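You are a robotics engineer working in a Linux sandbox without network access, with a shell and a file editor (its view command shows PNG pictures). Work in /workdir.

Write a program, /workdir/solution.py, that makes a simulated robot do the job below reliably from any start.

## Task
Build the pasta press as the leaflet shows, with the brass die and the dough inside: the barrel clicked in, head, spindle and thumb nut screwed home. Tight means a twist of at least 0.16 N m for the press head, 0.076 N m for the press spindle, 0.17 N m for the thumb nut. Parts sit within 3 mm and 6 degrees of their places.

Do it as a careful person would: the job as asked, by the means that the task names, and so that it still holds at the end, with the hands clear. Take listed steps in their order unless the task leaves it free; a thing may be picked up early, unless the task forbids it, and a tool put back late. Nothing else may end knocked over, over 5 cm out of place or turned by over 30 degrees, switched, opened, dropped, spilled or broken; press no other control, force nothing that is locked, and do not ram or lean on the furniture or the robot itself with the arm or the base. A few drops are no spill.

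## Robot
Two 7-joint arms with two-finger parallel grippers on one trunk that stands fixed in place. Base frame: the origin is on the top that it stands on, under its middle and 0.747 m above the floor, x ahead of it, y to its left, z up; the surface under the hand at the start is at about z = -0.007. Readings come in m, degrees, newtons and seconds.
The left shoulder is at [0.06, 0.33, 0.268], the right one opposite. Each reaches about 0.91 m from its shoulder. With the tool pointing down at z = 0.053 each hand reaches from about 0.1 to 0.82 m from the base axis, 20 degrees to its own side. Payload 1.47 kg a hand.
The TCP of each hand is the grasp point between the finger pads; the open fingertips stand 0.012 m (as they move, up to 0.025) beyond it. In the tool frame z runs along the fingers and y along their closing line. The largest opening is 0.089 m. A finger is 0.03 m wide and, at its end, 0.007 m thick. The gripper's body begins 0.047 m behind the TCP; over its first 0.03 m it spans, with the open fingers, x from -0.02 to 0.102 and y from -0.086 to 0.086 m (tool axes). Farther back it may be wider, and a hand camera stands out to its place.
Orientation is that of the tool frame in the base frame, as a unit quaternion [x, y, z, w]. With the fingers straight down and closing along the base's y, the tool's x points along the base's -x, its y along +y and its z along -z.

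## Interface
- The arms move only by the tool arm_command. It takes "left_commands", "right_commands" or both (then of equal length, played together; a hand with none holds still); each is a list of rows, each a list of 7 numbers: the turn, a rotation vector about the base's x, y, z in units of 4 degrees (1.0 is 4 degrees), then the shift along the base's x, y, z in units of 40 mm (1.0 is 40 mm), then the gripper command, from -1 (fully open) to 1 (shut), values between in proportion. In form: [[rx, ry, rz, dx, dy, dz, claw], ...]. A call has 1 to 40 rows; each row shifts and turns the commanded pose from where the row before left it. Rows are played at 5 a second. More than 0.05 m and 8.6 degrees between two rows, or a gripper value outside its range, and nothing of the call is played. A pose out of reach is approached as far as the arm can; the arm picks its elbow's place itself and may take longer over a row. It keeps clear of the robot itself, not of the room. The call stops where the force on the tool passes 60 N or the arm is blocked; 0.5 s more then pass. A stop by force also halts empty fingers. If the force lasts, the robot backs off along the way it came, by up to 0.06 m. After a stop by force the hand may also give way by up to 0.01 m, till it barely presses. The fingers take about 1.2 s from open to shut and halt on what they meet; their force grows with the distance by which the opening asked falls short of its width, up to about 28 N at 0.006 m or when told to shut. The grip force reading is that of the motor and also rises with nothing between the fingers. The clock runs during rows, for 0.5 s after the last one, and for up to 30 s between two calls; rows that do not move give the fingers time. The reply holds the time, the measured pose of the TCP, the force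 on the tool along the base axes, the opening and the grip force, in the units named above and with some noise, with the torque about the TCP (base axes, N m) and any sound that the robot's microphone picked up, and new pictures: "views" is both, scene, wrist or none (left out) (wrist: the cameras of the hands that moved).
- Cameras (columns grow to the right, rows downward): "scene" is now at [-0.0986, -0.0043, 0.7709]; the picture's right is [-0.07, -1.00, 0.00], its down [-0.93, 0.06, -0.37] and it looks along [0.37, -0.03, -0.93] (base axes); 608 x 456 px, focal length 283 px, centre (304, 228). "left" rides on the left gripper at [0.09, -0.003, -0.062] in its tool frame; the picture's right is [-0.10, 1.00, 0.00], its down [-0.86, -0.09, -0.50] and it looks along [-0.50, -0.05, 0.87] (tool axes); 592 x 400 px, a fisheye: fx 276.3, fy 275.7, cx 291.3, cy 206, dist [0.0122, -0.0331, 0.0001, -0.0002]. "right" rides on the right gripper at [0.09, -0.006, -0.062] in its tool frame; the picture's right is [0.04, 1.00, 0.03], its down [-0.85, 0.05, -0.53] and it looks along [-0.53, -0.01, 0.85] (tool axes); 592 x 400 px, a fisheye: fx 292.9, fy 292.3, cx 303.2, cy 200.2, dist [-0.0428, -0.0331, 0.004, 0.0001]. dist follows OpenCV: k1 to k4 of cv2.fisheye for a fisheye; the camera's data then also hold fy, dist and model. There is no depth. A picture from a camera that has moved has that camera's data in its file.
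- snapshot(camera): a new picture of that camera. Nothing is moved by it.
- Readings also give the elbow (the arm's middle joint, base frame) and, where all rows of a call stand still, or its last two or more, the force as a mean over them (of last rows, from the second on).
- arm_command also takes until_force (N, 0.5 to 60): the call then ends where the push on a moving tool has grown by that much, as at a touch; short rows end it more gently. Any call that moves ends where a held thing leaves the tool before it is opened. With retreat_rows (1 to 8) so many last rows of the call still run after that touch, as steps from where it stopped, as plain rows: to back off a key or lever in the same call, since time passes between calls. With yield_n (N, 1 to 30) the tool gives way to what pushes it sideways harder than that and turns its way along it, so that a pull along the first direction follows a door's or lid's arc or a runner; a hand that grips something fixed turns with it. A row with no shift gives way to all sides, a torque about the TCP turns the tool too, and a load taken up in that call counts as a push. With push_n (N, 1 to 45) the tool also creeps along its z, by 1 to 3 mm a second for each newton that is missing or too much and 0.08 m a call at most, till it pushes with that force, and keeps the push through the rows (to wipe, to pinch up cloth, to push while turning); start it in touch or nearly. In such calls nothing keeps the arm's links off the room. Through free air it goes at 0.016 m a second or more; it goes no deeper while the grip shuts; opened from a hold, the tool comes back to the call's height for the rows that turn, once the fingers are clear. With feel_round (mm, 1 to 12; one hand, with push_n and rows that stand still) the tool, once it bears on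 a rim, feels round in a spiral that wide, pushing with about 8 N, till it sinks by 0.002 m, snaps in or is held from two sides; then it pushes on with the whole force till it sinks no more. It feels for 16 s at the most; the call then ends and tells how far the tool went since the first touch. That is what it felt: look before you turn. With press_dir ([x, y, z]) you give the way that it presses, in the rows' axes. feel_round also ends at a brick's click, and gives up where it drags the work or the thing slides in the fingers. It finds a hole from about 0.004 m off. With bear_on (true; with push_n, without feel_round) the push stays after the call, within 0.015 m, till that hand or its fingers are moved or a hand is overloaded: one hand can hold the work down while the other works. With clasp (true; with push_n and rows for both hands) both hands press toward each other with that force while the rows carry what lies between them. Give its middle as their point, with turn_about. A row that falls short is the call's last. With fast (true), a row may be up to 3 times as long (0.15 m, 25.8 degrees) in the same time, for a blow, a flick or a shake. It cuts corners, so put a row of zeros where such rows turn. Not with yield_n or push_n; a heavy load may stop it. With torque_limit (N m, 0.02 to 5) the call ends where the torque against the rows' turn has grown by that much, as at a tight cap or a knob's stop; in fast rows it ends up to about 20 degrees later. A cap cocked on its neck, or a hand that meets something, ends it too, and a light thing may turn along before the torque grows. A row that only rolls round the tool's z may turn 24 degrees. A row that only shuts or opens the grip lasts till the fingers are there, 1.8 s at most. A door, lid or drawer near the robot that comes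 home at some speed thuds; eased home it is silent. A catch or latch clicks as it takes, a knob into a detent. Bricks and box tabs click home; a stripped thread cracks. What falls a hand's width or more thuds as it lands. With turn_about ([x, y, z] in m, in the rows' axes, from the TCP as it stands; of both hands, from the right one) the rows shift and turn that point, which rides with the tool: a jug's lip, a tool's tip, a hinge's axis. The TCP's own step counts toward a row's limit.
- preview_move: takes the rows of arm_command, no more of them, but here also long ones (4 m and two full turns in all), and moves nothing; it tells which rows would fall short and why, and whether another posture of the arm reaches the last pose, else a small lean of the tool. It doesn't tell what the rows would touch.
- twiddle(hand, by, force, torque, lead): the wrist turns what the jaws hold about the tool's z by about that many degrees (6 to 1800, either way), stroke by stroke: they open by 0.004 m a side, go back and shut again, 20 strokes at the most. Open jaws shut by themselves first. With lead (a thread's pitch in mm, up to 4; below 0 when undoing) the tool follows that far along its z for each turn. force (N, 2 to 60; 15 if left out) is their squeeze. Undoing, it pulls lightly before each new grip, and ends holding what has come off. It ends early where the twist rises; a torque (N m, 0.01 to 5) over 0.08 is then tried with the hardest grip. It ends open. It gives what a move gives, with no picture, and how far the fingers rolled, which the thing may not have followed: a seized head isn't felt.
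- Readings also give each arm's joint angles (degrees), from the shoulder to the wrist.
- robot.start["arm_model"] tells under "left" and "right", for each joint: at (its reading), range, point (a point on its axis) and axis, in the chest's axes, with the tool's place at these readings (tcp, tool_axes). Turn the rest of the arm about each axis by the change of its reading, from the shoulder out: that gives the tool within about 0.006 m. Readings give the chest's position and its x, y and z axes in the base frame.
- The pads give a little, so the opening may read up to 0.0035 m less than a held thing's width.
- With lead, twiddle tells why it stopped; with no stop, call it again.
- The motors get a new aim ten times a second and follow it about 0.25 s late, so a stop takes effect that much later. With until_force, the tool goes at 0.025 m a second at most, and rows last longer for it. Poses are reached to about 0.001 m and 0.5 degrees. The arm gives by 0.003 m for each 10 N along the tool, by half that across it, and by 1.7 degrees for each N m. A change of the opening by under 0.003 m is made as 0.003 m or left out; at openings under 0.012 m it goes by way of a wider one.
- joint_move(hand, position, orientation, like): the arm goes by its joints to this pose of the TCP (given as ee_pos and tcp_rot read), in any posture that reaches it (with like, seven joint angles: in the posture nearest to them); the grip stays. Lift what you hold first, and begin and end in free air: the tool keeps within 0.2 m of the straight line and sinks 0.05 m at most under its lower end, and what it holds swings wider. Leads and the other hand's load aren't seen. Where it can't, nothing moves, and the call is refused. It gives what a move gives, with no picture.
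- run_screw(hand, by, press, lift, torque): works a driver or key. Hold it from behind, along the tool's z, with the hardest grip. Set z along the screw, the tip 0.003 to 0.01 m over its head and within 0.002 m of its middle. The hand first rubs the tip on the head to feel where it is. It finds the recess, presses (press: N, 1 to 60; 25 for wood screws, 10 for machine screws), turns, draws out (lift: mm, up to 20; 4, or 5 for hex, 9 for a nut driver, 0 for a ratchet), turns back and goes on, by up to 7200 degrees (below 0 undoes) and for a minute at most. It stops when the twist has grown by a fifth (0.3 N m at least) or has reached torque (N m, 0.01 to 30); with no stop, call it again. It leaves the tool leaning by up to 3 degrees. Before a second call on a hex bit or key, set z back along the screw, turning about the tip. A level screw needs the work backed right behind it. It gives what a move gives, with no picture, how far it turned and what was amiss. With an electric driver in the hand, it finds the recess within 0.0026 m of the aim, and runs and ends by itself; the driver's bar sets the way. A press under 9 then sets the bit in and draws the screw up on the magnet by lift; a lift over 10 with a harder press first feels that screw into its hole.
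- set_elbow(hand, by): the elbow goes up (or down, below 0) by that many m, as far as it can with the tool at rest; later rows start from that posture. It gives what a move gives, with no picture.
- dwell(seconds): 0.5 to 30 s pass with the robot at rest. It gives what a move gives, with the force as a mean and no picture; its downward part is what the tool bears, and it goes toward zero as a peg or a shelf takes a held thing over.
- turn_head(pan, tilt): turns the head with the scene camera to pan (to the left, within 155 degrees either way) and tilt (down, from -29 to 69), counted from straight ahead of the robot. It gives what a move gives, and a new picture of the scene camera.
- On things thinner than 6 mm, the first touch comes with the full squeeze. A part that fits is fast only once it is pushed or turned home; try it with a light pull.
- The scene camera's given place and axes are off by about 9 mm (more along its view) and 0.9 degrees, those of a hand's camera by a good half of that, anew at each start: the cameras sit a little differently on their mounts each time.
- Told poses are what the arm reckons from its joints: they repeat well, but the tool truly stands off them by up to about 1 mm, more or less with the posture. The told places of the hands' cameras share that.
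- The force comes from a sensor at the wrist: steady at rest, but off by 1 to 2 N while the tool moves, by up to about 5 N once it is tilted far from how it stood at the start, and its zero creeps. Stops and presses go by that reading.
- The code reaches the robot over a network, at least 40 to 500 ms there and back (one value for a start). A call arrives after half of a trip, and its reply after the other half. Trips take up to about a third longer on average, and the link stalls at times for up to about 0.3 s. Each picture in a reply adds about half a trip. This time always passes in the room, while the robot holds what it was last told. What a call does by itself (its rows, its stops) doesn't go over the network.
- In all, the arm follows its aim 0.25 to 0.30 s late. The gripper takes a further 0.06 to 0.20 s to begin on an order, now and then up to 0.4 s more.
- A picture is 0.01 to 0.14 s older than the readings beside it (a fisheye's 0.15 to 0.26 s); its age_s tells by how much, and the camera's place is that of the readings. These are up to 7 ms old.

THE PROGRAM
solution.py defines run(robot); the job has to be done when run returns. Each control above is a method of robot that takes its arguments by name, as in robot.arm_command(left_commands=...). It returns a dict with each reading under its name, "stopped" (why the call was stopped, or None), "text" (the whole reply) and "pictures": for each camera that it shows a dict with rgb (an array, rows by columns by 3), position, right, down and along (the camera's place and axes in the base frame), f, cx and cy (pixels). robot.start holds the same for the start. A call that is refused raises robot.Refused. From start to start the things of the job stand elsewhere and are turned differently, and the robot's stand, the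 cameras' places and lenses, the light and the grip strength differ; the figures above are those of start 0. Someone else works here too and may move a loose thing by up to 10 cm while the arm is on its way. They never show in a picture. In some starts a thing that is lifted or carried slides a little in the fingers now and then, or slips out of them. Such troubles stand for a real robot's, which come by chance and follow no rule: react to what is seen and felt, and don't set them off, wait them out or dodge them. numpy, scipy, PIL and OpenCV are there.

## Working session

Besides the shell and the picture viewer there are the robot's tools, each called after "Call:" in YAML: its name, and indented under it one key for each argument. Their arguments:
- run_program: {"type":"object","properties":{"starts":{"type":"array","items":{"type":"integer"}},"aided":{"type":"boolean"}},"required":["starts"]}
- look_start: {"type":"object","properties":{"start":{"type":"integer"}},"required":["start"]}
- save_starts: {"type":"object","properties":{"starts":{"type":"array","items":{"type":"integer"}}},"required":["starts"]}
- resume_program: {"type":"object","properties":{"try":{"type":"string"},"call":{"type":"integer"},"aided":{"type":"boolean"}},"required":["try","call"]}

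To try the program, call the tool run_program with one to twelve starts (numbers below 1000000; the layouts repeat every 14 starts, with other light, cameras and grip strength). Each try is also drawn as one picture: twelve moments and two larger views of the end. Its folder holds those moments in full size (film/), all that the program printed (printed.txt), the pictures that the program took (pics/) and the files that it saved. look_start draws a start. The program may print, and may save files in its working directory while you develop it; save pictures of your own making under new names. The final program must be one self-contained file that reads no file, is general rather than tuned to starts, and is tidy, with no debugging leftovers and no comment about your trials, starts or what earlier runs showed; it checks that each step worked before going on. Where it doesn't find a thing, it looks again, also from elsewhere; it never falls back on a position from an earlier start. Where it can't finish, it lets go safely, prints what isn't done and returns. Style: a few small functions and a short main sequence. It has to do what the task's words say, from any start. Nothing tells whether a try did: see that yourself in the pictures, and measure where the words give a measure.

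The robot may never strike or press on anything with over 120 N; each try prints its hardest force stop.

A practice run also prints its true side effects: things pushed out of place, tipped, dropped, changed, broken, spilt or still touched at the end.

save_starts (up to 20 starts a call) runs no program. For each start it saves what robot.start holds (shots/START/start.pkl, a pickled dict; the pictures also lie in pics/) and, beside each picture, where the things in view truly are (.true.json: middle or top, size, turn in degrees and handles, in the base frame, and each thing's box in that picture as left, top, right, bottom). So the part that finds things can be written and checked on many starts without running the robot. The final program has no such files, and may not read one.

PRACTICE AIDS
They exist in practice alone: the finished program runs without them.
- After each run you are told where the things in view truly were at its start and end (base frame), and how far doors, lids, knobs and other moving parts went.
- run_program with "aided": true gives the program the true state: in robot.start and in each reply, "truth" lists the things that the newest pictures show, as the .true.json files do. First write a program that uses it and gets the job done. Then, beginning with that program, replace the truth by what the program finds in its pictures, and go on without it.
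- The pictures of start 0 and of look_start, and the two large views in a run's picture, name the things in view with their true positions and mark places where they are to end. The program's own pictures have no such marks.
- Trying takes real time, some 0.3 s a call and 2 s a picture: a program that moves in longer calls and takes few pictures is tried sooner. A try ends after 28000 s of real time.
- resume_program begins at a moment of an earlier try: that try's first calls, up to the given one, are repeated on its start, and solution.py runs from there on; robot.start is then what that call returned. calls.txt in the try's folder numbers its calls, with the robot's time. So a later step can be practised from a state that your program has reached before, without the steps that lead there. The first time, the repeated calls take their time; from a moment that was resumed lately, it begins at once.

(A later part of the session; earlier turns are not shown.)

```bash
cd /workdir && cat src/60_bench.py
```

```text
# ---------------------------------------------------------------- the bench

MAST = [Tube(58, -10, 40), Box(-80, 55, 28, 40, 108), Box(-110, 18, 20, 108, 800)]
ARM_FOOT = [Tube(63, -10, 10), Tube(48, 10, 330)]
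SHOULDER = Tube(145, 200, 340)              # the room that a shoulder sweeps
IDLE_HAND = Tube(110, 300, 900, x=280)      # where a hand waits, from its shoulder
LEAFLET = [Box(0, 200, 900, 0, 300)]
OVERHANGS = [(112, 0, 86), (-57, 0, 104)]   # the corners of a leaning hand that come nearest to the bench
SURE = 0.37                                 # the likeness from which a thing counts as seen


def hand_points(opening):
    """Points on the skin of a hand."""
    half = opening / 2
    shape = [Box(-15, 15, half + 8, 0, 12), Box(-15, 15, half + 15, 12, 50), Box(-18, 18, half + 48, 55, 110),
             Box(-22, 22, 53, 72, 140), Tube(38, 102, 170), Tube(46, 170, 300),
             Box(-57, 78, 22, 104, 144), Box(78, 112, 20, 86, 124)]
    points = np.mgrid[-60:120:7, -98:99:7, 0:300:7].reshape(3, -1).T
    return points[abs(distance(shape, points) + 1) < 3.6]


def find_stand(robot):
    """The rough pose of the stand; the head looks round if the first pictures don't show it."""
    views = [View(picture) for picture in robot.start['pictures'].values()]
    for pan in (None, 0, 50, -50):
        if pan is not None:
            views.append(View(robot.turn_head(pan=pan, tilt=60)['pictures']['scene']))
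        rough = search(STAND, views, frame((450, 0, -5)), 750)[0][1]
        score, pose = max((search(STAND, [view], rough, 90)[0] for view in views), key=lambda entry: entry[0])
        if score > 0.13:
            return pose
    raise Trouble('the stand was not found')


def grips(kind, part, floor):
    """Poses of the hand that take a part as it stands or lies, each with how much it is disliked."""
    facing = bearing(part[:, 0 if abs(part[2, 2]) > 0.5 else 2])
    for (rank, (x, z)), turn, lean in product(enumerate(kind.holds), range(0, 360, 10), range(-56, 33, 8)):
        goal = stance(carry(part, (x, 0, z)), facing + turn, lean)
        held = inv(goal) @ part
        if abs(held[1, 2]) < 0.1 and (abs(held[1, 0]) < 0.1 and abs(held[1, 1]) > 0.5 or not x):
            slant = lean_of(held)
            aside = np.sign(slant) * np.interp(abs(slant), (0, 44, 115, 140), (0, 11, 11, 0))
            goal = goal @ frame((aside, 0, np.interp(abs(slant), (48, 96), (0, -12))))
            yield 2 * rank + abs(lean) / 4, raised(goal, max(0, floor + 1 + 16 * abs(goal[2, 0]) - goal[2, 3]))


def regrips(kind, held):
    """How often a part that is held so has to be taken anew till it is held from above, the crank near its hub."""
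    turns = np.searchsorted((47.9, 108, 138), abs(lean_of(held)))
    return turns + (kind is CRANK and (turns > 0 or inv(held)[0, 3] > -30))


class Bench:
    """The arms that reach the stand, and where the things are, in the stand's own frame."""

    def __init__(self, robot):
        stand = find_stand(robot)
        near, far = sorted((Arm(robot, side, stand) for side in ('left', 'right')), key=lambda arm: arm.span(stand))
        self.arms, self.arm = [near, far] if far.span(stand) < 550 else [near], far
        self.places, self.bases, self.built, self.barred, self.yellow = {}, {}, {}, [], 0
        views = [self.calibrate(arm) for arm in self.arms][-1]
        self.former = self.survey(0)
        self.spot(views[4:] + self.former)
        self.clearings = [(a + b) / 2 for a, b in combinations(self.places.values(), 2)] + [*self.places.values()]

    def use(self, arm):
        """Changes to an arm; the other one makes room."""
        if arm is not self.arm:
            self.arm.travel(self.arm.aloft(stance(self.arm.pivots[0] + (IDLE_HAND.x, 0, 0))))
            self.arm = arm

    def obstacles(self, arm, goal, built):
        """The poses and shapes of what a hand has to keep clear of near a goal."""
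        for kind, place in ({STAND: np.eye(4)} | self.places | built).items():
            yield arm.stand @ place, kind.shape
        for kind, place in self.bases.items():
            yield arm.stand @ place, kind.base
        for each in self.arms:
            yield frame((*each.pivots[0][:2], 0)), ARM_FOOT if each is arm else [*ARM_FOOT, SHOULDER, IDLE_HAND]
        yield stance(heading=arm.reply['head pan, tilt'][0]), MAST
        yield arm.stand @ stance((max(arm.behind(goal[:3, 3]) + 50, 120) / arm.scale, 0, 0), lean=30), LEAFLET

    def gap(self, arm, goal, skin, built):
        """How near the points on a hand and its load come to other things, with the hand at a pose."""
        obstacles = self.obstacles(arm, goal, built)
        return min(distance(shape, carry(inv(pose) @ goal, skin)).min() for pose, shape in obstacles)

    def open_above(self, arm, goal, skin, built):
        return all(self.gap(arm, raised(goal, lift), skin, built) > 2 for lift in range(0, CRUISE, 20))

    def strain(self, arm, goal, skin, built):
        """How awkward it is for a hand to be at a pose; infinite if it would touch something."""
        gap = self.gap(arm, goal, skin, built)
        if gap < 2 or carry(inv(arm.stand) @ goal, OVERHANGS)[:, 2].min() < 4:
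            return np.inf
        return 60 / gap + (wrapped(bearing(goal[:, 0]) - arm.outward(goal)) / 110) ** 2 + arm.span(goal) / 50

    def effort(self, arm, goal):
        """How far the elbow has to swivel on the way down to a pose.

        It is infinite if the wrist has no room there, or if the hand would be folded round the shoulder.
        """
        with suppress(Trouble):
            postures = [arm.solve(pose) for pose in np.linspace(goal, level(goal, CRUISE), 3)]
            wrist = arm.forward(postures[0])[1][0]
            fold = wrapped(arm.outward(frame(wrist)) - arm.outward(goal))
            if abs(fold) < 45 and self.gap(arm, goal, carry(inv(goal), [wrist]), self.built) > 65:
                return max(abs(joints[2]) for joints in postures)
        return np.inf

    def easiest(self, options, skin, built):
        """The arms and poses of those options (dislike, arm, pose) that are clear and in reach, the easiest first."""
        queue = sorted((dislike + self.strain(arm, goal, skin, built), False, i)
                       for i, (dislike, arm, goal) in enumerate(options))
        while queue and queue[0][0] < np.inf:
            cost, reckoned, i = heappop(queue)
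            _, arm, goal = options[i]
            if reckoned:
                yield arm, goal
            elif self.open_above(arm, goal, skin, built):
                heappush(queue, (cost + self.effort(arm, goal) / 10, True, i))

    def hop(self, stop):
        """Swings the hand with its part to above a near pose: as low as it can, and round the mast."""
        def room(pose):
            return min(self.gap(arm, pose, skin, self.built), *carry(inv(arm.stand) @ pose, skin)[:, 2])

        arm = self.arm
        skin = np.vstack([hand_points(arm.width), points_of(arm.load.shape, arm.held)])
        for share, height in product((0, 0.15, 0.3, 0.4), np.arange(arm.pose[2, 3], CRUISE + 30, 15)):
            goal, safe = level(frame(share * (arm.pivots[0] - stop[:3, 3])) @ stop, height), False
            with suppress(Trouble):
                way, safe = arm.way(goal, 4)
            if safe and all(room(level(pose, height)) > 15 for pose in way):
                if height > arm.pose[2, 3]:
                    arm.move(level(arm.pose, height), 20)
                return arm.swing(arm.solve(goal))
        raise Trouble('there is no low way')

    def convey(self, goal):
        """Brings the hand above a pose. A part is carried low, where it would not fall far."""
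        arm = self.arm
        if arm.load:
            between = inv(level(arm.pose, 0)) @ level(goal, 0)
            with suppress(Trouble):
                for stop in arm.way(goal, 1 + int(norm([*between[:3, 3], *turn_of(between)]) / 50))[0]:
                    self.hop(arm.reined(stop, max(arm.behind(goal[:3, 3]), 60)))
                if alike(level(arm.pose, 0), level(goal, 0), 10, 5):
                    return
        arm.travel(goal)

    def approach(self, options, failed=()):
        """Takes the first of these arms and poses that works, and brings that hand above it."""
        failed = list(failed)
        for arm, goal in options:
            if not any(arm is other and alike(goal, pose, 20, 15) for other, pose in failed):
                with suppress(Trouble):
                    self.use(arm)
                    self.convey(goal)
                    if arm.can_move(goal):
                        return arm, goal
                failed.append((arm, goal))
            if len(failed) > 40:
                break
        raise Trouble('no hand gets there')

    def hover(self, x, z, turns=(0, -40, 40, -80, 80)):
        """Brings the hand upright above a point of the stand, with its camera turned so far from outward."""
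        spot = self.arm.stand @ frame((x, 0, z))
        return self.approach((self.arm, stance(spot[:3, 3], self.arm.outward(spot) + turn)) for turn in turns)

    def probe(self, x, z, reach, force=3):
        """Feels down to below a point with the shut fingers. Gives how far above the point they stop."""
        arm, goal = self.hover(x, z)
        arm.grip(0)
        arm.move(raised(goal, 40))
        arm.feel(raised(goal, 8), 5, 3)
        return arm.feel(raised(goal, -reach), 1, force) - reach

    def peer(self):
        """Looks into the barrel. Gives by how much the yellow in there has changed since the last look."""
        arm, _ = self.hover(0, RIM)
        view, before = arm.look(), self.yellow
        mouth = carry(inv(view.pose) @ arm.stand, lattice(11, 2) + (0, 0, RIM))
        _, green, blue = np.median(sample(view.rgb, view.project(mouth))[0], axis=0) + 10
        self.yellow = (green - blue) / (green + blue)
        return abs(self.yellow - before)

    def tour(self, arm, stops):
        """Pictures from those of these stops that the arm reaches: x, y, z, heading and lean."""
        views = []
        for x, y, z, heading, lean in stops:
            spot = arm.stand @ frame((x, y, 0))
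            goal = stance((*spot[:2, 3], z), arm.outward(spot) + heading, lean)
            with suppress(Trouble):
                self.approach([(arm, goal)] if self.effort(arm, goal) < np.inf else [])
                arm.move(goal)
                views.append(arm.look())
        return views

    def calibrate(self, arm):
        """Measures the stand, its size, and how the arm's camera sits. Gives the pictures."""
        def adjust(guesses, shape, cover=(), reach=12, rise=10):
            slack = (10, 10, rise, 0, 0, 5, 0.05, 5, 5, 5, 0.5, 0.5, 0.5)
            fits = [fit(shape, guess, views, slack, reach, cover) for guess in guesses]
            arm.stand, mount, quality = max(fits, key=lambda entry: entry[2])
            arm.mount = arm.mount @ mount
            for view in views:
                view.pose = view.pose @ mount
            return quality

        views = self.tour(arm, [(0, 0, CRUISE, heading, 0) for heading in (-135, -45, 45, 135)])
        adjust([search(STAND, views, arm.stand @ sized(scale), 90)[0][1] for scale in (0.94, 1, 1.07)], STAND.shape)
        attitudes = ((150, 0), (90, -25), (0, 15), (-45, -15), (-90, -25), (-150, 0))
        views += self.tour(arm, [(0, 0, 185, *attitude) for attitude in attitudes])
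        adjust([arm.stand], STAND.shape)
        if adjust([arm.stand], [RING, *BOLTS], CASTING, 5) < 0.6:
            raise Trouble('the stand could not be measured')
        arm.stand = raised(arm.stand, self.probe(COLUMN.x, RING.top, 8))
        arm.rise()
        adjust([arm.stand], [RING, *BOLTS], CASTING, 5, rise=0)
        return views

    def spot(self, views):
        """Notes where the loose parts stand. Gives the scores of those that the views show."""
        stand, seen = self.arm.stand, dict.fromkeys(self.places.keys() & {SPARE}, 1)
        sightings = [(score, kind, inv(stand) @ pose) for kind in PARTS + [SPARE] if kind not in self.built
                     for score, pose in search(kind, views, stand, 390) if score > SURE]
        for score, kind, place in sorted(sightings, key=lambda entry: (entry[1] is SPARE, -entry[0])):
            if kind not in seen and all(norm((place - self.places[other])[:2, 3]) > 28 for other in seen):
                seen[kind], self.places[kind] = score, place
                if kind.base:
                    self.bases[kind] = place
        return seen

    def in_base(self, kind, pose):
        return kind in self.bases and norm((inv(self.arm.stand) @ pose - self.bases[kind])[:3, 3]) < 15

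    def survey(self, y):
        """Pictures of the bench all round, from above the stand or from beside it."""
        self.arms[-1].grip(WIDEST)
        return self.tour(self.arms[-1], [(0, y, CRUISE, heading, 0) for heading in range(-150, 151, 60)])

    def suspects(self, kind):
        """Places where a part seems to stand or the bench has changed, from more and more views."""
        views, stand = [], self.arms[-1].stand
        for y in (0, 190, -190):
            views += self.survey(y)
            found = [(self.spot(views).get(kind, 0), stand @ self.places.pop(kind, np.eye(4)))]
            for centre in changes(views, self.former, stand) if y == 0 else ():
                score, pose = best_first(search(kind, views, centre, 30, tilt)[0] for tilt in kind.tilts)[0]
                found.append((score - max(0, *likeness(kind, kind.shape, pose, HERE, self.former)), pose))
            taken = [(0, 0), *(place[:2, 3] for place in self.places.values())]
            for score, pose in best_first(found)[:4]:
                middle = carry(inv(stand) @ pose, (0, 0, top_of(kind) / 2))[:2]
                if score > 0.2 and middle[0] < 270 and norm(middle - taken, axis=1).min() > 22:
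                    taken.append(middle)
                    yield inv(stand) @ pose

    def inspect(self, kind, place):
        """Looks closely at a place from three sides. If the part is there, notes how it stands or lies."""
        arm, views = min(self.arms, key=lambda arm: arm.span(arm.stand @ place)), []
        x, y, _ = carry(place, (0, 0, top_of(kind) / 2))
        near = np.array([min(x, 150), y])   # short of the leaflet
        spots = {back: carry(arm.stand, (*near * (1 - back / 500), 55 + top_of(kind) + back))
                 for back in (0, 40, 90, 150)}
        arm.grip(WIDEST)
        for heading in (0, 120, 240):
            options = [(back / 10 + abs(turn) / 10 + lean / 4, arm, stance(spots[back], heading + turn, lean))
                       for back, turn, lean in product(spots, (-40, 0, 40), (0, 20))]
            with suppress(Trouble):
                arm.lower(self.approach(self.easiest(options, hand_points(WIDEST), self.built))[1])
                views.append(arm.look())
        score, pose = identify(kind, views, arm.stand @ frame((x, y, 0))) if views else (0, None)
        if score > (0.35 if kind.period else 0.45):
            self.places[kind] = inv(arm.stand) @ pose
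        return kind in self.places

    def find(self, kind):
        """Tells whether a part is on the bench; looks for it if its place is not known."""
        return kind in self.places or any(self.inspect(kind, place) for place in self.suspects(kind))

    def seats(self, arm, kind):
        """The poses that a part may have when it has entered the press."""
        seat = arm.stand @ frame((0, 0, kind.heights[1]))
        if kind is CRANK:
            knobs = [seat @ stance(heading=bearing(self.built[SPINDLE][:, 0]) + turn) @ frame((THROW, 0, 0))
                     for turn in range(0, 360, 90)]
            return [knob for knob in knobs if arm.span(knob) > SHOULDER.radius + 10]
        return [seat @ stance(heading=turn) for turn in ((-90, 90) if kind is BARREL else range(0, 360, 30))]

    def entries(self, arm, kind, held):
        """The poses of the hand that put a held part in its seat, the easiest first."""
        options = [(0, arm, seat @ inv(held)) for seat in self.seats(arm, kind)]
        return self.easiest(options, hand_points(kind.width * arm.scale + PLAY), {})

    def grasps(self, kind, place, spare=0):
        """The arms and the poses from which they go in to take a part, with so many regrips to spare."""
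        options, skin = [], hand_points(kind.width * self.arm.scale + PLAY)
        for arm in self.arms:
            part = arm.stand @ place
            for dislike, goal in grips(kind, part, arm.stand[2, 3]):
                held = inv(goal) @ part
                room = distance(kind.shape, carry(inv(held), skin[skin[:, 2] > 68])).min()
                if room > 0 and regrips(kind, held) <= spare:
                    options.append((dislike + 100 * regrips(kind, held), arm, goal))
        for arm, goal in self.easiest(options, skin, self.built):
            poised, held = backed(goal, POISE), inv(goal) @ arm.stand @ place
            if self.open_above(arm, poised, skin, self.built) and (spare or any(self.entries(arm, kind, held))):
                yield arm, poised

    def berths(self, arm, kind):
        """The poses of the hand that set a held part down, upright if it can, where it can be taken better."""
        load, options = points_of(kind.shape, arm.held), []
        for clearing, heading, tilt, short in product(self.clearings, range(0, 360, 45), (0, 90, -90, 180), (0, 9)):
            goal = stance(heading=heading, lean=tilt - short - lean_of(arm.held))   # it rights itself by a little
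            points = carry(goal, load)
            goal[:3, 3] = (arm.stand @ clearing)[:3, 3] - (*points[:, :2].mean(0), points[:, 2].min())
            if goal[2, 2] > 0.5:
                options.append((abs(tilt) + 4 * short + norm((goal - arm.pose)[:2, 3]) / 10, arm, goal))
        skin = np.vstack([hand_points(arm.width + PLAY), load])
        for spare in range(max(regrips(kind, arm.held), 1)):
            for _, goal in self.easiest(options, skin, self.built):
                if any(self.grasps(kind, inv(arm.stand) @ goal @ arm.held, spare)):
                    yield arm, goal

    def ways_out(self, kind, place):
        """The shifts that slide a part past the other things to where it can be taken, the roomiest first."""
        arm, ways = self.arm, []
        part, body = arm.stand @ place, points_of(kind.shape)
        for length, heading in product((40, 70, 100), range(0, 360, 30)):
            steps = [frame(stance(heading=heading)[:3, 0] * step) for step in range(10, length + 1, 10)]
            gaps = [self.gap(arm, step @ part, body, self.built) for step in steps]
            if min(gaps) > 0:
                ways.append((gaps[-1] - length, steps[-1]))
        return (shift for _, shift in best_first(ways) if any(self.grasps(kind, inv(arm.stand) @ shift @ part, 4)))

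    def perches(self, kind, place, shift, skin):
        """The arms and poses that have the fingertips on top of a part, and room to go on by a shift."""
        top = points_of(kind.shape, self.arm.stand @ place)[:, 2].max()
        options = [(dislike, arm, goal) for arm in self.arms for dislike, goal in grips(kind, arm.stand @ place, top)]
        return ((arm, goal) for arm, goal in self.easiest(options, skin, self.built)
                if any(self.easiest([(0, arm, shift @ goal)], skin, self.built)))
```

Call:
resume_program:
  try: "049_start4010"
  call: 330
  aided: true

```text
start 4010: the simulator could not run this start; take another
```

```bash
cd /workdir && ls runs | tail -16 && ls -la runs/049_start4010 | head && sed -n 325,335p runs/049_start4010/calls.txt | cut -c1-200; df -h /workdir | tail -1; cat dev/mkresume.py; cat dev/hook.py; cat dev/tail.py
```

```text
046_start3020
046_start3023
047_start3011
048_start3015
049_start4004
049_start4005
049_start4006
049_start4007
049_start4008
049_start4009
049_start4010
049_start4011
049_start4013
049_start4015
049_start4016
049_start4017
total 67492
drwxr-xr-x   4 agent agent     4096 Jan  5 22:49 .
drwxr-xr-x 184 agent agent     4096 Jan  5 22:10 ..
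-rw-r--r--   1 agent agent    16404 Jan  1  1970 calls.txt
-rw-r--r--   1 agent agent    78932 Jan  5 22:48 dbg.txt
drwxr-xr-x   2 agent agent     4096 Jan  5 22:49 film
-rw-r--r--   1 agent agent  1534371 Jan  1  1970 film.png
-rw-r--r--   1 agent agent 67372580 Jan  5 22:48 log.pkl
drwxr-xr-x   2 agent agent    12288 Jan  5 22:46 pics
-rw-r--r--   1 agent agent       88 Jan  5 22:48 printed.txt
325 673.0 s arm_command
326 674.3 s arm_command
327 676.1 s arm_command
328 679.2 s arm_command
329 681.3 s arm_command
330 683.2 s arm_command
331 683.4 s preview_move
332 685.3 s arm_command
333 687.3 s joint_move
334 687.5 s preview_move
335 688.8 s arm_command
/dev/vda        252G   15G   67G  18% /
# usage: mkresume.py RUNDIR KINDINDEX [fasten]  -> solution.py that goes on from a resumed moment
exec(open('/workdir/dev/env.py').read())
import base64,zlib,re
d='/workdir/runs/'+sys.argv[1]; ki=int(sys.argv[2])
A=pickle.load(open(d+'/log.pkl','rb')); L=[r for r in A if 'mount' in r]; F=[r for r in L if r['cur'] is None]
sides=list(dict.fromkeys(list(r['pictures'])[0] for r in F)); cal={}
for r in L: cal[list(r['pictures'])[0]]=r['stand'],r['mount']
built={}
for l in open(d+'/dbg.txt'):
    m=re.match(r'DONE (.*) \((\S+) (\S+) (\S+) h(\S+) t(\S+)\)',l)
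    if m: built[m[1]]=list(map(float,m.groups()[1:]))
pics=[r['pictures'][sides[-1]] for r in F if sides[-1] in r['pictures']][4:]
nformer=sum('survey' in r['tag'] or i>=len(pics)-6 for i,r in enumerate([r for r in F if sides[-1] in r['pictures']][4:]))
pics=[dict(p,rgb=cv2.imencode('.png',p['rgb'])[1].tobytes()) for p in pics]
blob=base64.b64encode(pickle.dumps((sides,cal,built,pics,A[0]['arm_model']))).decode()
src=''.join(open(f).read() for f in sorted(glob.glob('/workdir/src/[0-9]*.py')))+open('/workdir/dev/hook.py').read()
src+=f'''
import base64
BLOB = "{blob}"
def run(robot):
    sides, cal, built, pics, model = pickle.loads(base64.b64decode(BLOB))
    robot.start = dict(robot.start, arm_model=model)
    b = Bench.__new__(Bench); b.arms = [Arm(robot, s, cal[s][0]) for s in sides]
    for a in b.arms: a.mount = cal[a.side][1]; a.opening = a.width
    b.places, b.bases, b.built, b.barred, b.yellow = {{}}, {{}}, {{}}, [], 0.2
    views = [View(dict(p, rgb=cv2.imdecode(np.frombuffer(p['rgb'], np.uint8), 1)), b.arms[-1].mount) for p in pics]
    b.arm = b.arms[-1]; b.former = views[-6:]; b.spot(views)
    b.clearings = [(a + c) / 2 for a, c in combinations(b.places.values(), 2)] + [*b.places.values()]
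    b.arm = min(b.arms, key=lambda a: a.pose[2, 3])
    for k in PARTS[:{ki}]:
        b.places.pop(k); x, y, z, h, t = built[k.name]; b.built[k] = inv(b.arm.stand) @ stance((x, y, z), h, t) @ sized(b.arm.scale)
    kind, fasten = STEPS[{ki}]; b.places.pop(kind); CUR.append(kind)
    {'fasten(b, kind)' if len(sys.argv)>3 else 'install(b, kind, fasten)'}
    b.built.setdefault(kind, stance((0, 0, kind.heights[2]), 90))
    for step in STEPS[{ki} + 1:]: install(b, *step)
    print('fitted')
    withdraw(b.arm)
'''+open('/workdir/dev/tail.py').read().replace("LOG[-1].get('truth', [])","(LOG[-1] if LOG else {}).get('truth', [])")
open('/workdir/solution.py','w').write(src)
import pickle, builtins, traceback, time as _time
np.set_printoptions(precision=1, suppress=True, linewidth=200)
LOG = []; TRUTH = {}; NCALL = [0]
def dbg(*a):
    with open('dbg.txt', 'a') as f: builtins.print(*a, file=f)
def fmt(p):
    z = p[:3, 2] / norm(p[:3, 2])
    return '(%.1f %.1f %.1f h%.1f t%.1f)' % (*p[:3, 3], bearing(p[:, 0]), np.degrees(np.arccos(np.clip(z[2], -1, 1))) * (1 if p[2, 0] <= 0 else -1))
class Spy:
    def __init__(s, robot):
        s.r = robot; s.start = robot.start; s.Refused = robot.Refused; s.keep(dict(robot.start), 'start')
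    def keep(s, r, tag):
        for t in r.get('truth', []): TRUTH[t['name']] = t
        if r.get('pictures'):
            r = dict(r); r['tag'] = tag; r['n'] = NCALL[0]; LOG.append(r)
    def __getattr__(s, name):
        def f(**kw):
            st = [x.name for x in traceback.extract_stack()[:-1]]
            tag = '/'.join([x for x in st[st.index('run') if 'run' in st else 0:] if x not in ('run', 'call', 'main', 'real_run', '<listcomp>', '<module>', 'g', 'f')][-3:])
            try: r = getattr(s.r, name)(**kw)
            except s.Refused as e:
                NCALL[0] += 1; dbg(NCALL[0], tag, 'REFUSED', e); raise
            NCALL[0] += 1
            h = kw.get('hand') or ('left' if 'left_commands' in kw else 'right' if 'right_commands' in kw else None)
            if name == 'preview_move':
                if not r['text'].startswith('every row'): dbg(NCALL[0], tag, 'PREVIEW', r['text'][:400].replace('\n', ' | '))
            elif h:
                extra = [l[:150] for l in r['text'].split('\n') if not l.startswith(('hardest', 'left_', 'right_', 'chest', 'head pan', 'time', h + ' joints allow', 'pictures'))]
                P = frame(1000 * np.array(r[h + '_ee_pos']), Rotation.from_quat(r[h + '_tcp_rot']).as_rotvec(degrees=True)) @ TIPS
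                dbg(NCALL[0], tag, h[0], 't%.0f' % r['time'], fmt(P), 'F', *r.get(h + '_mean force', r[h + '_ft_force']), 'w%.1f' % (1000 * r[h + '_gripper_width']), r[h + '_finger_force'],
                    'q', *['%d' % v for v in r[h + '_joint angles']], *(['like'] + ['%d' % v for v in kw['like']] if 'like' in kw and abs(np.array(kw['like']) - r[h + '_joint angles']).max() > 8 else []),
                    'L%d' % len(LOG) if r.get('pictures') else '', *extra)
            s.keep(r, tag)
            return r
        return f
def wrap_run(fn):
    def run(robot):
        t = _time.time()
        try: fn(Spy(robot))
        except Exception as e: dbg('CRASH', repr(e), *['%s:%d' % (x.name, x.lineno) for x in traceback.extract_tb(e.__traceback__) if x.name != 'g'])
        finally:
            dbg('real', round(_time.time() - t), 'cpu', round(_time.process_time()))
            pickle.dump(LOG, open('log.pkl', 'wb'))
    return run
TN={'barrel':'press barrel','dough':'pasta dough','piston':'press piston','head':'press head','spindle':'press spindle','crank':'press crank'}
def tru(kind):
    t = {x['name']: x for x in LOG[-1].get('truth', [])}.get(TN.get(kind.name, kind.name))
    return t and 'TRUE %d %d z%d..%d yaw %d tilt %d' % (*np.round(np.array(t['centre'][:2]) * 1e3), *np.round(np.array(t['foot_top_z']) * 1e3), t['yaw'], t['tilt'])
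def _wrap(name, after=None, before=None, owner=None):
    fn = getattr(owner, name) if owner else globals()[name]
    def g(*a, **k):
        if before: before(*a, **k)
        try: r = fn(*a, **k)
        except Trouble as e:
            if not getattr(e, 'told', 0): dbg('   TROUBLE in', name, e, 'call', NCALL[0], CUR and tru(CUR[-1])); e.told = 1
            raise
        if after: after(r, *a, **k)
        return r
    setattr(owner, name, g) if owner else globals().__setitem__(name, g)
CUR = []; OLD = [None]
def print(*a):
    builtins.print(*a); dbg('PRINT', *a, 'call', NCALL[0])
def _reg(r, arm, kind):
    LOG[-1].update(kind=kind.name, held=OLD[0]); d = arm.held @ inv(OLD[0])
    dbg('   held', kind.name, fmt(arm.pose @ arm.held), tru(kind), *(['SLID', (arm.held - OLD[0])[:3, 3], turn_of(d), 'call', NCALL[0]] if arm.held is not OLD[0] else []))
_wrap('install', before=lambda b, k, *a: (CUR.append(k), dbg('STEP', k.name, 'call', NCALL[0])), after=lambda r, b, k, *a: dbg('DONE', k.name, fmt(b.arm.stand @ b.built[k]), tru(k)))
_wrap('look', owner=Arm, after=lambda r, arm: LOG[-1].update(hand=arm.pose, mount=arm.mount, stand=arm.stand, cur=CUR[-1].name if CUR else None))
_wrap('sight', before=lambda arm, k, p, v: OLD.__setitem__(0, p), after=lambda r, arm, k, p, v: (LOG[-1].update(guess=p, seen=r), dbg('   sight', k.name, fmt(r), tru(k), 'like %.2f' % contour(k.shape, r, np.zeros((1, 3)), v[-1])[0])))
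_wrap('regard', before=lambda arm, k: OLD.__setitem__(0, arm.held), after=_reg)
_wrap('calibrate', owner=Bench, after=lambda r, b, arm: dbg('CAL', arm.side, fmt(arm.stand), 'S %.3f' % arm.scale))
_wrap('spot', owner=Bench, after=lambda r, b, v: dbg('SPOT', *['%s %d %d %.2f;' % (k.name, *(b.arm.stand @ b.places[k])[:2, 3], p) for k, p in r.items()]))
_wrap('probe', owner=Bench, after=lambda r, b, *a: dbg('PROBE', CUR and CUR[-1].name, '%.1f' % r))
_wrap('peer', owner=Bench, after=lambda r, b: dbg('PEER', CUR[-1].name, '%.2f' % b.yellow))
_wrap('holds_fast', after=lambda r, arm: dbg('PULL', CUR[-1].name, r))
_wrap('ranked', after=lambda r, k, *a: 'behold' in [x.name for x in traceback.extract_stack()] and dbg('BEHOLD', k.name, '%.2f' % r[0][0]))
_wrap('identify', after=lambda r, k, *a: dbg('IDENT', k.name, '%.2f' % r[0], fmt(r[1]), tru(k)))
for _n in ('fetch', 'enter', 'free_hand'): _wrap(_n)
run = wrap_run(run)
_wrap('rub', owner=Arm, before=lambda arm, g, f: dbg('PRINT rub', CUR[-1].name, fmt(arm.pose), 'by', (g - arm.pose)[:2, 3], 'call', NCALL[0]))
```

```bash
cd /workdir && cat src/10_geometry.py src/20_models.py
```

```text
"""Builds the pasta press: barrel, brass die, dough, piston, head, spindle, crank, thumb nut.

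Lengths are in millimetres and angles in degrees; a pose is a 4 x 4 matrix in the base frame.
"""
from contextlib import suppress
from dataclasses import dataclass
from functools import partial
from heapq import heappop, heappush
from itertools import chain, combinations, product

import cv2
import numpy as np
from numpy.linalg import inv, norm
from scipy.spatial.transform import Rotation


class Trouble(Exception):
    """A step did not go as intended."""


class Slipped(Exception):
    """The hand has lost its part."""


# ---------------------------------------------------------------- geometry

def frame(shift=(0, 0, 0), turn=(0, 0, 0)):
    """The pose with this origin and this rotation vector."""
    pose = np.eye(4)
    pose[:3, :3] = cv2.Rodrigues(np.radians(np.array(turn, float)))[0]
    pose[:3, 3] = shift
    return pose


def stance(place=(0, 0, 0), heading=0, lean=0):
    """The pose whose x points to a heading and whose z leans that way."""
    return frame(place, (0, 0, heading)) @ frame(turn=(0, lean, 0))


def raised(pose, by):
    return frame((0, 0, by)) @ pose


def level(pose, height):
    return raised(pose, height - pose[2, 3])


def backed(pose, by):
    """A pose drawn back along its own z."""
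    return pose @ frame((0, 0, by))


def about(pose, turn):
    """The motion that turns things about a pose's z."""
    return pose @ stance(heading=turn) @ inv(pose)


def carry(pose, points):
    return np.asarray(points) @ pose[:3, :3].T + pose[:3, 3]


def turn_of(pose):
    return np.degrees(cv2.Rodrigues(pose[:3, :3])[0].ravel())


def bearing(vector):
    return np.degrees(np.arctan2(vector[1], vector[0]))


def lean_of(pose):
    """By how much a pose's z leans toward x."""
    return bearing(pose[2::-2, 2])


def alike(pose, other, shift, turn):
    between = inv(pose) @ other
    return norm(between[:3, 3]) < shift and norm(turn_of(between)) < turn


def wrapped(angle, period=360):
    return (angle + period / 2) % period - period / 2


def lattice(reach, step):
    marks = np.arange(step / 2 - reach, reach, step)
    return np.array(list(product(marks, marks, [0])))


def slopes_of(function, numbers):
    here = function(numbers)
    return 1000 * np.transpose([function(numbers + nudge) - here for nudge in np.eye(len(numbers)) / 1000])


def line(start, end):
    """Points along an edge, and the edge's direction at each."""
    along = np.subtract(end, start, dtype=float)
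    count = int(np.clip(norm(along) / 3, 3, 12))
    points = start + np.outer((np.arange(count) + 1) / (count + 1), along)
    return np.c_[points, np.tile(along / norm(along), (count, 1))]


@dataclass
class Tube:
    """An upright cylinder, hollow if it has a bore."""
    radius: float
    foot: float
    top: float
    bore: float = 0
    x: float = 0
    y: float = 0
    fillet: float = 0

    def distance(self, p):
        r = np.hypot(p[..., 0] - self.x, p[..., 1] - self.y)
        ends = np.maximum(p[..., 2] - self.top, self.foot - p[..., 2])
        solid = corner(r - self.radius + self.fillet, ends + self.fillet) - self.fillet
        return np.maximum(solid, self.bore - r) if self.bore else solid

    def edges(self, eye):
        toward = complex(eye[0] - self.x, eye[1] - self.y)
        for r, (z, up) in product(filter(None, (self.radius, self.bore)), ((self.foot, -1), (self.top, 1))):
            out = np.exp(1j * np.linspace(0, 2 * np.pi, 12 + int(r), endpoint=False))
            grazed = abs(eye[2] - z) + 1j * abs((toward / out).real - r)
            cut = (1 + 1j - grazed / abs(grazed)) * self.fillet * (r == self.radius)
            rim = complex(self.x, self.y) + out * (r - cut.real)
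            yield np.stack([rim.real, rim.imag, z - up * cut.imag, -out.imag, out.real, 0 * out.real], 1)
        for side in (-1, 1) * bool(abs(toward) > self.radius):
            a = np.angle(toward) + side * np.arccos(self.radius / abs(toward))
            x, y = self.x + self.radius * np.cos(a), self.y + self.radius * np.sin(a)
            yield line((x, y, self.foot), (x, y, self.top))


@dataclass
class Box:
    """A block that lies along x, evenly about y = 0."""
    back: float
    front: float
    half: float
    foot: float
    top: float

    def distance(self, p):
        side = corner(np.maximum(p[..., 0] - self.front, self.back - p[..., 0]),
                      abs(p[..., 1]) - self.half)
        return corner(side, np.maximum(p[..., 2] - self.top, self.foot - p[..., 2]))

    def edges(self, eye):
        ends = list(product((self.back, self.front), (-self.half, self.half), (self.foot, self.top)))
        for i, bit in product(range(8), (1, 2, 4)):
            if not i & bit:
                yield line(ends[i], ends[i | bit])


def corner(a, b):
    """Joins the signed distances to two faces that meet at a right angle."""
    return np.hypot(np.maximum(a, 0), np.maximum(b, 0)) + np.minimum(np.maximum(a, b), 0)


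def distance(shape, points):
    return np.min([solid.distance(points) for solid in shape], axis=0)


def edges_of(shape, eye):
    return np.vstack([edge for solid in shape for edge in solid.edges(eye)])


def points_of(shape, pose=np.eye(4)):
    return carry(pose, np.vstack([edges_of(shape, eye)[:, :3] for eye in 1000 * np.eye(3)]))


def outline(shape, eye, cover=()):
    """The edge points of a shape that can be seen from the eye, with their directions."""
    edges = edges_of(shape, eye)
    rays = eye - edges[:, :3]
    rays /= norm(rays, axis=1, keepdims=True)
    steps = edges[:, None, :3] + rays[:, None] * np.geomspace(1, 130, 36)[:, None]
    seen = edges[distance([*shape, *cover], steps).min(1) > -0.05]
    return seen[:, :3], seen[:, 3:]


# ---------------------------------------------------------------- the press

@dataclass(eq=False)
class Kind:
    """A thing at its nominal size, as it stands upright on the bench."""
    name: str
    shape: list
    base: tuple = ()          # what it stands in
    marks: tuple = ()         # edges that show only from close by
    red: tuple = (-1, 1)      # the range of red against green on its top
    yellow: tuple = (-1, 1)   # the range of green against blue there
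    mottle: tuple = (0, 9)    # the range of the unevenness of the brightness there
    period: int = 0           # the turn after which it looks the same; 0 if it is round
    tilts: tuple = (0, 90)    # how it may lie after a fall
    width: float = 0          # between the fingers
    holds: tuple = ()         # x and z of the places for the fingertips, the best first
    heights: tuple = ()       # its height in the press at first touch, when entered, and at home


RING = Tube(33.7, 100.1, 124.8, 22.85)
COLUMN = Tube(13, 10, 120, 0, 58)
BOLTS = [Tube(4.9, 14.9, 15.1, 0, 20 + x, y) for x, y in product((-51.85, 51.85), repeat=2)]
CASTING = [Box(-44, 84, 64, 0, 10), COLUMN, Box(30, 50, 9, 102, 120)]
LUGS = [Box(21, 30.4, 4.4, 35.5, 45.7), Box(-30.4, -21, 4.4, 35.5, 45.7)]
SQUARE = Box(-4.5, 4.5, 4.5, 79, 89.8)
HUB = [Box(-85.9, -64.1, 10.8, 0, 10.5), Box(-80.2, -69.8, 5.2, 10.5, 10.6)]
RIM = 167     # the height of the barrel's mouth
THROW = 75    # from the crank's hub to its knob

STAND = Kind('stand', [RING, *BOLTS, *CASTING], red=(0.3, 1), period=360)
BARREL = Kind('barrel', [Tube(21.1, 70, 85, 18.5), Tube(21.5, 0, 72.4), Tube(14.5, -0.1, 4), *LUGS],
              period=180, tilts=(0, 90, 180), width=43, holds=[(0, 59)], heights=(125, 83, 82))
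DIE = Kind('brass die', [Tube(17.6, 0, 16, fillet=1)], yellow=(0.22, 1),
           width=36, holds=[(0, 8.5)], heights=(RIM, 162, 86))
SPARE = Kind('steel die', DIE.shape, yellow=(-1, 0.06), mottle=(0.05, 9))
DOUGH = Kind('dough', [Tube(17, 0, 33.7, fillet=4)], yellow=(0.13, 0.35), mottle=(0, 0.04),
             width=34, holds=[(0, 16)], heights=(RIM, 157, 102))
PISTON = Kind('piston', [Tube(17.8, 0, 19.7)], marks=[Tube(17.8, 0.5, 8)], yellow=(-1, 0.06), mottle=(0, 0.02),
              width=36, holds=[(0, 11)], heights=(RIM, 161, 138))
HEAD = Kind('head', [Tube(26.5, 0, 21, 7.4), Tube(13, 21, 28, 7.4)],
            tilts=(0, 90, 180), width=52, holds=[(0, 3), (0, 13)], heights=(RIM, 160, 153))
SPINDLE = Kind('spindle', [Tube(12.8, 64.6, 79, fillet=1), Tube(6.8, 6, 65, fillet=2), SQUARE, Tube(2.5, 89, 104)],
               base=[Box(-30, 30, 30, 0, 32)], period=90, tilts=(0, 84),
               width=26, holds=[(0, 56)], heights=(183, 174, 151))
CRANK = Kind('crank', [Tube(12, 9.4, 43.8, fillet=5), Tube(8.5, 4, 12), Box(-64, 5, 8.2, 0, 4.5), *HUB],
             period=360, width=21, holds=[(-THROW, 3), (-63, 3), (-45, 1), (0, 22)], heights=(255, 231, 231.5))
NUT = Kind('thumb nut', [Tube(12.6, 4, 15, 3.1), Tube(5.8, 0, 4, 3.1)],
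           tilts=(0, 90, 180), width=25, holds=[(0, 4)], heights=(255, 249, 243))
PARTS = [BARREL, DIE, DOUGH, PISTON, HEAD, SPINDLE, CRANK, NUT]


def top_of(kind):
    return max(solid.top for solid in kind.shape)
```

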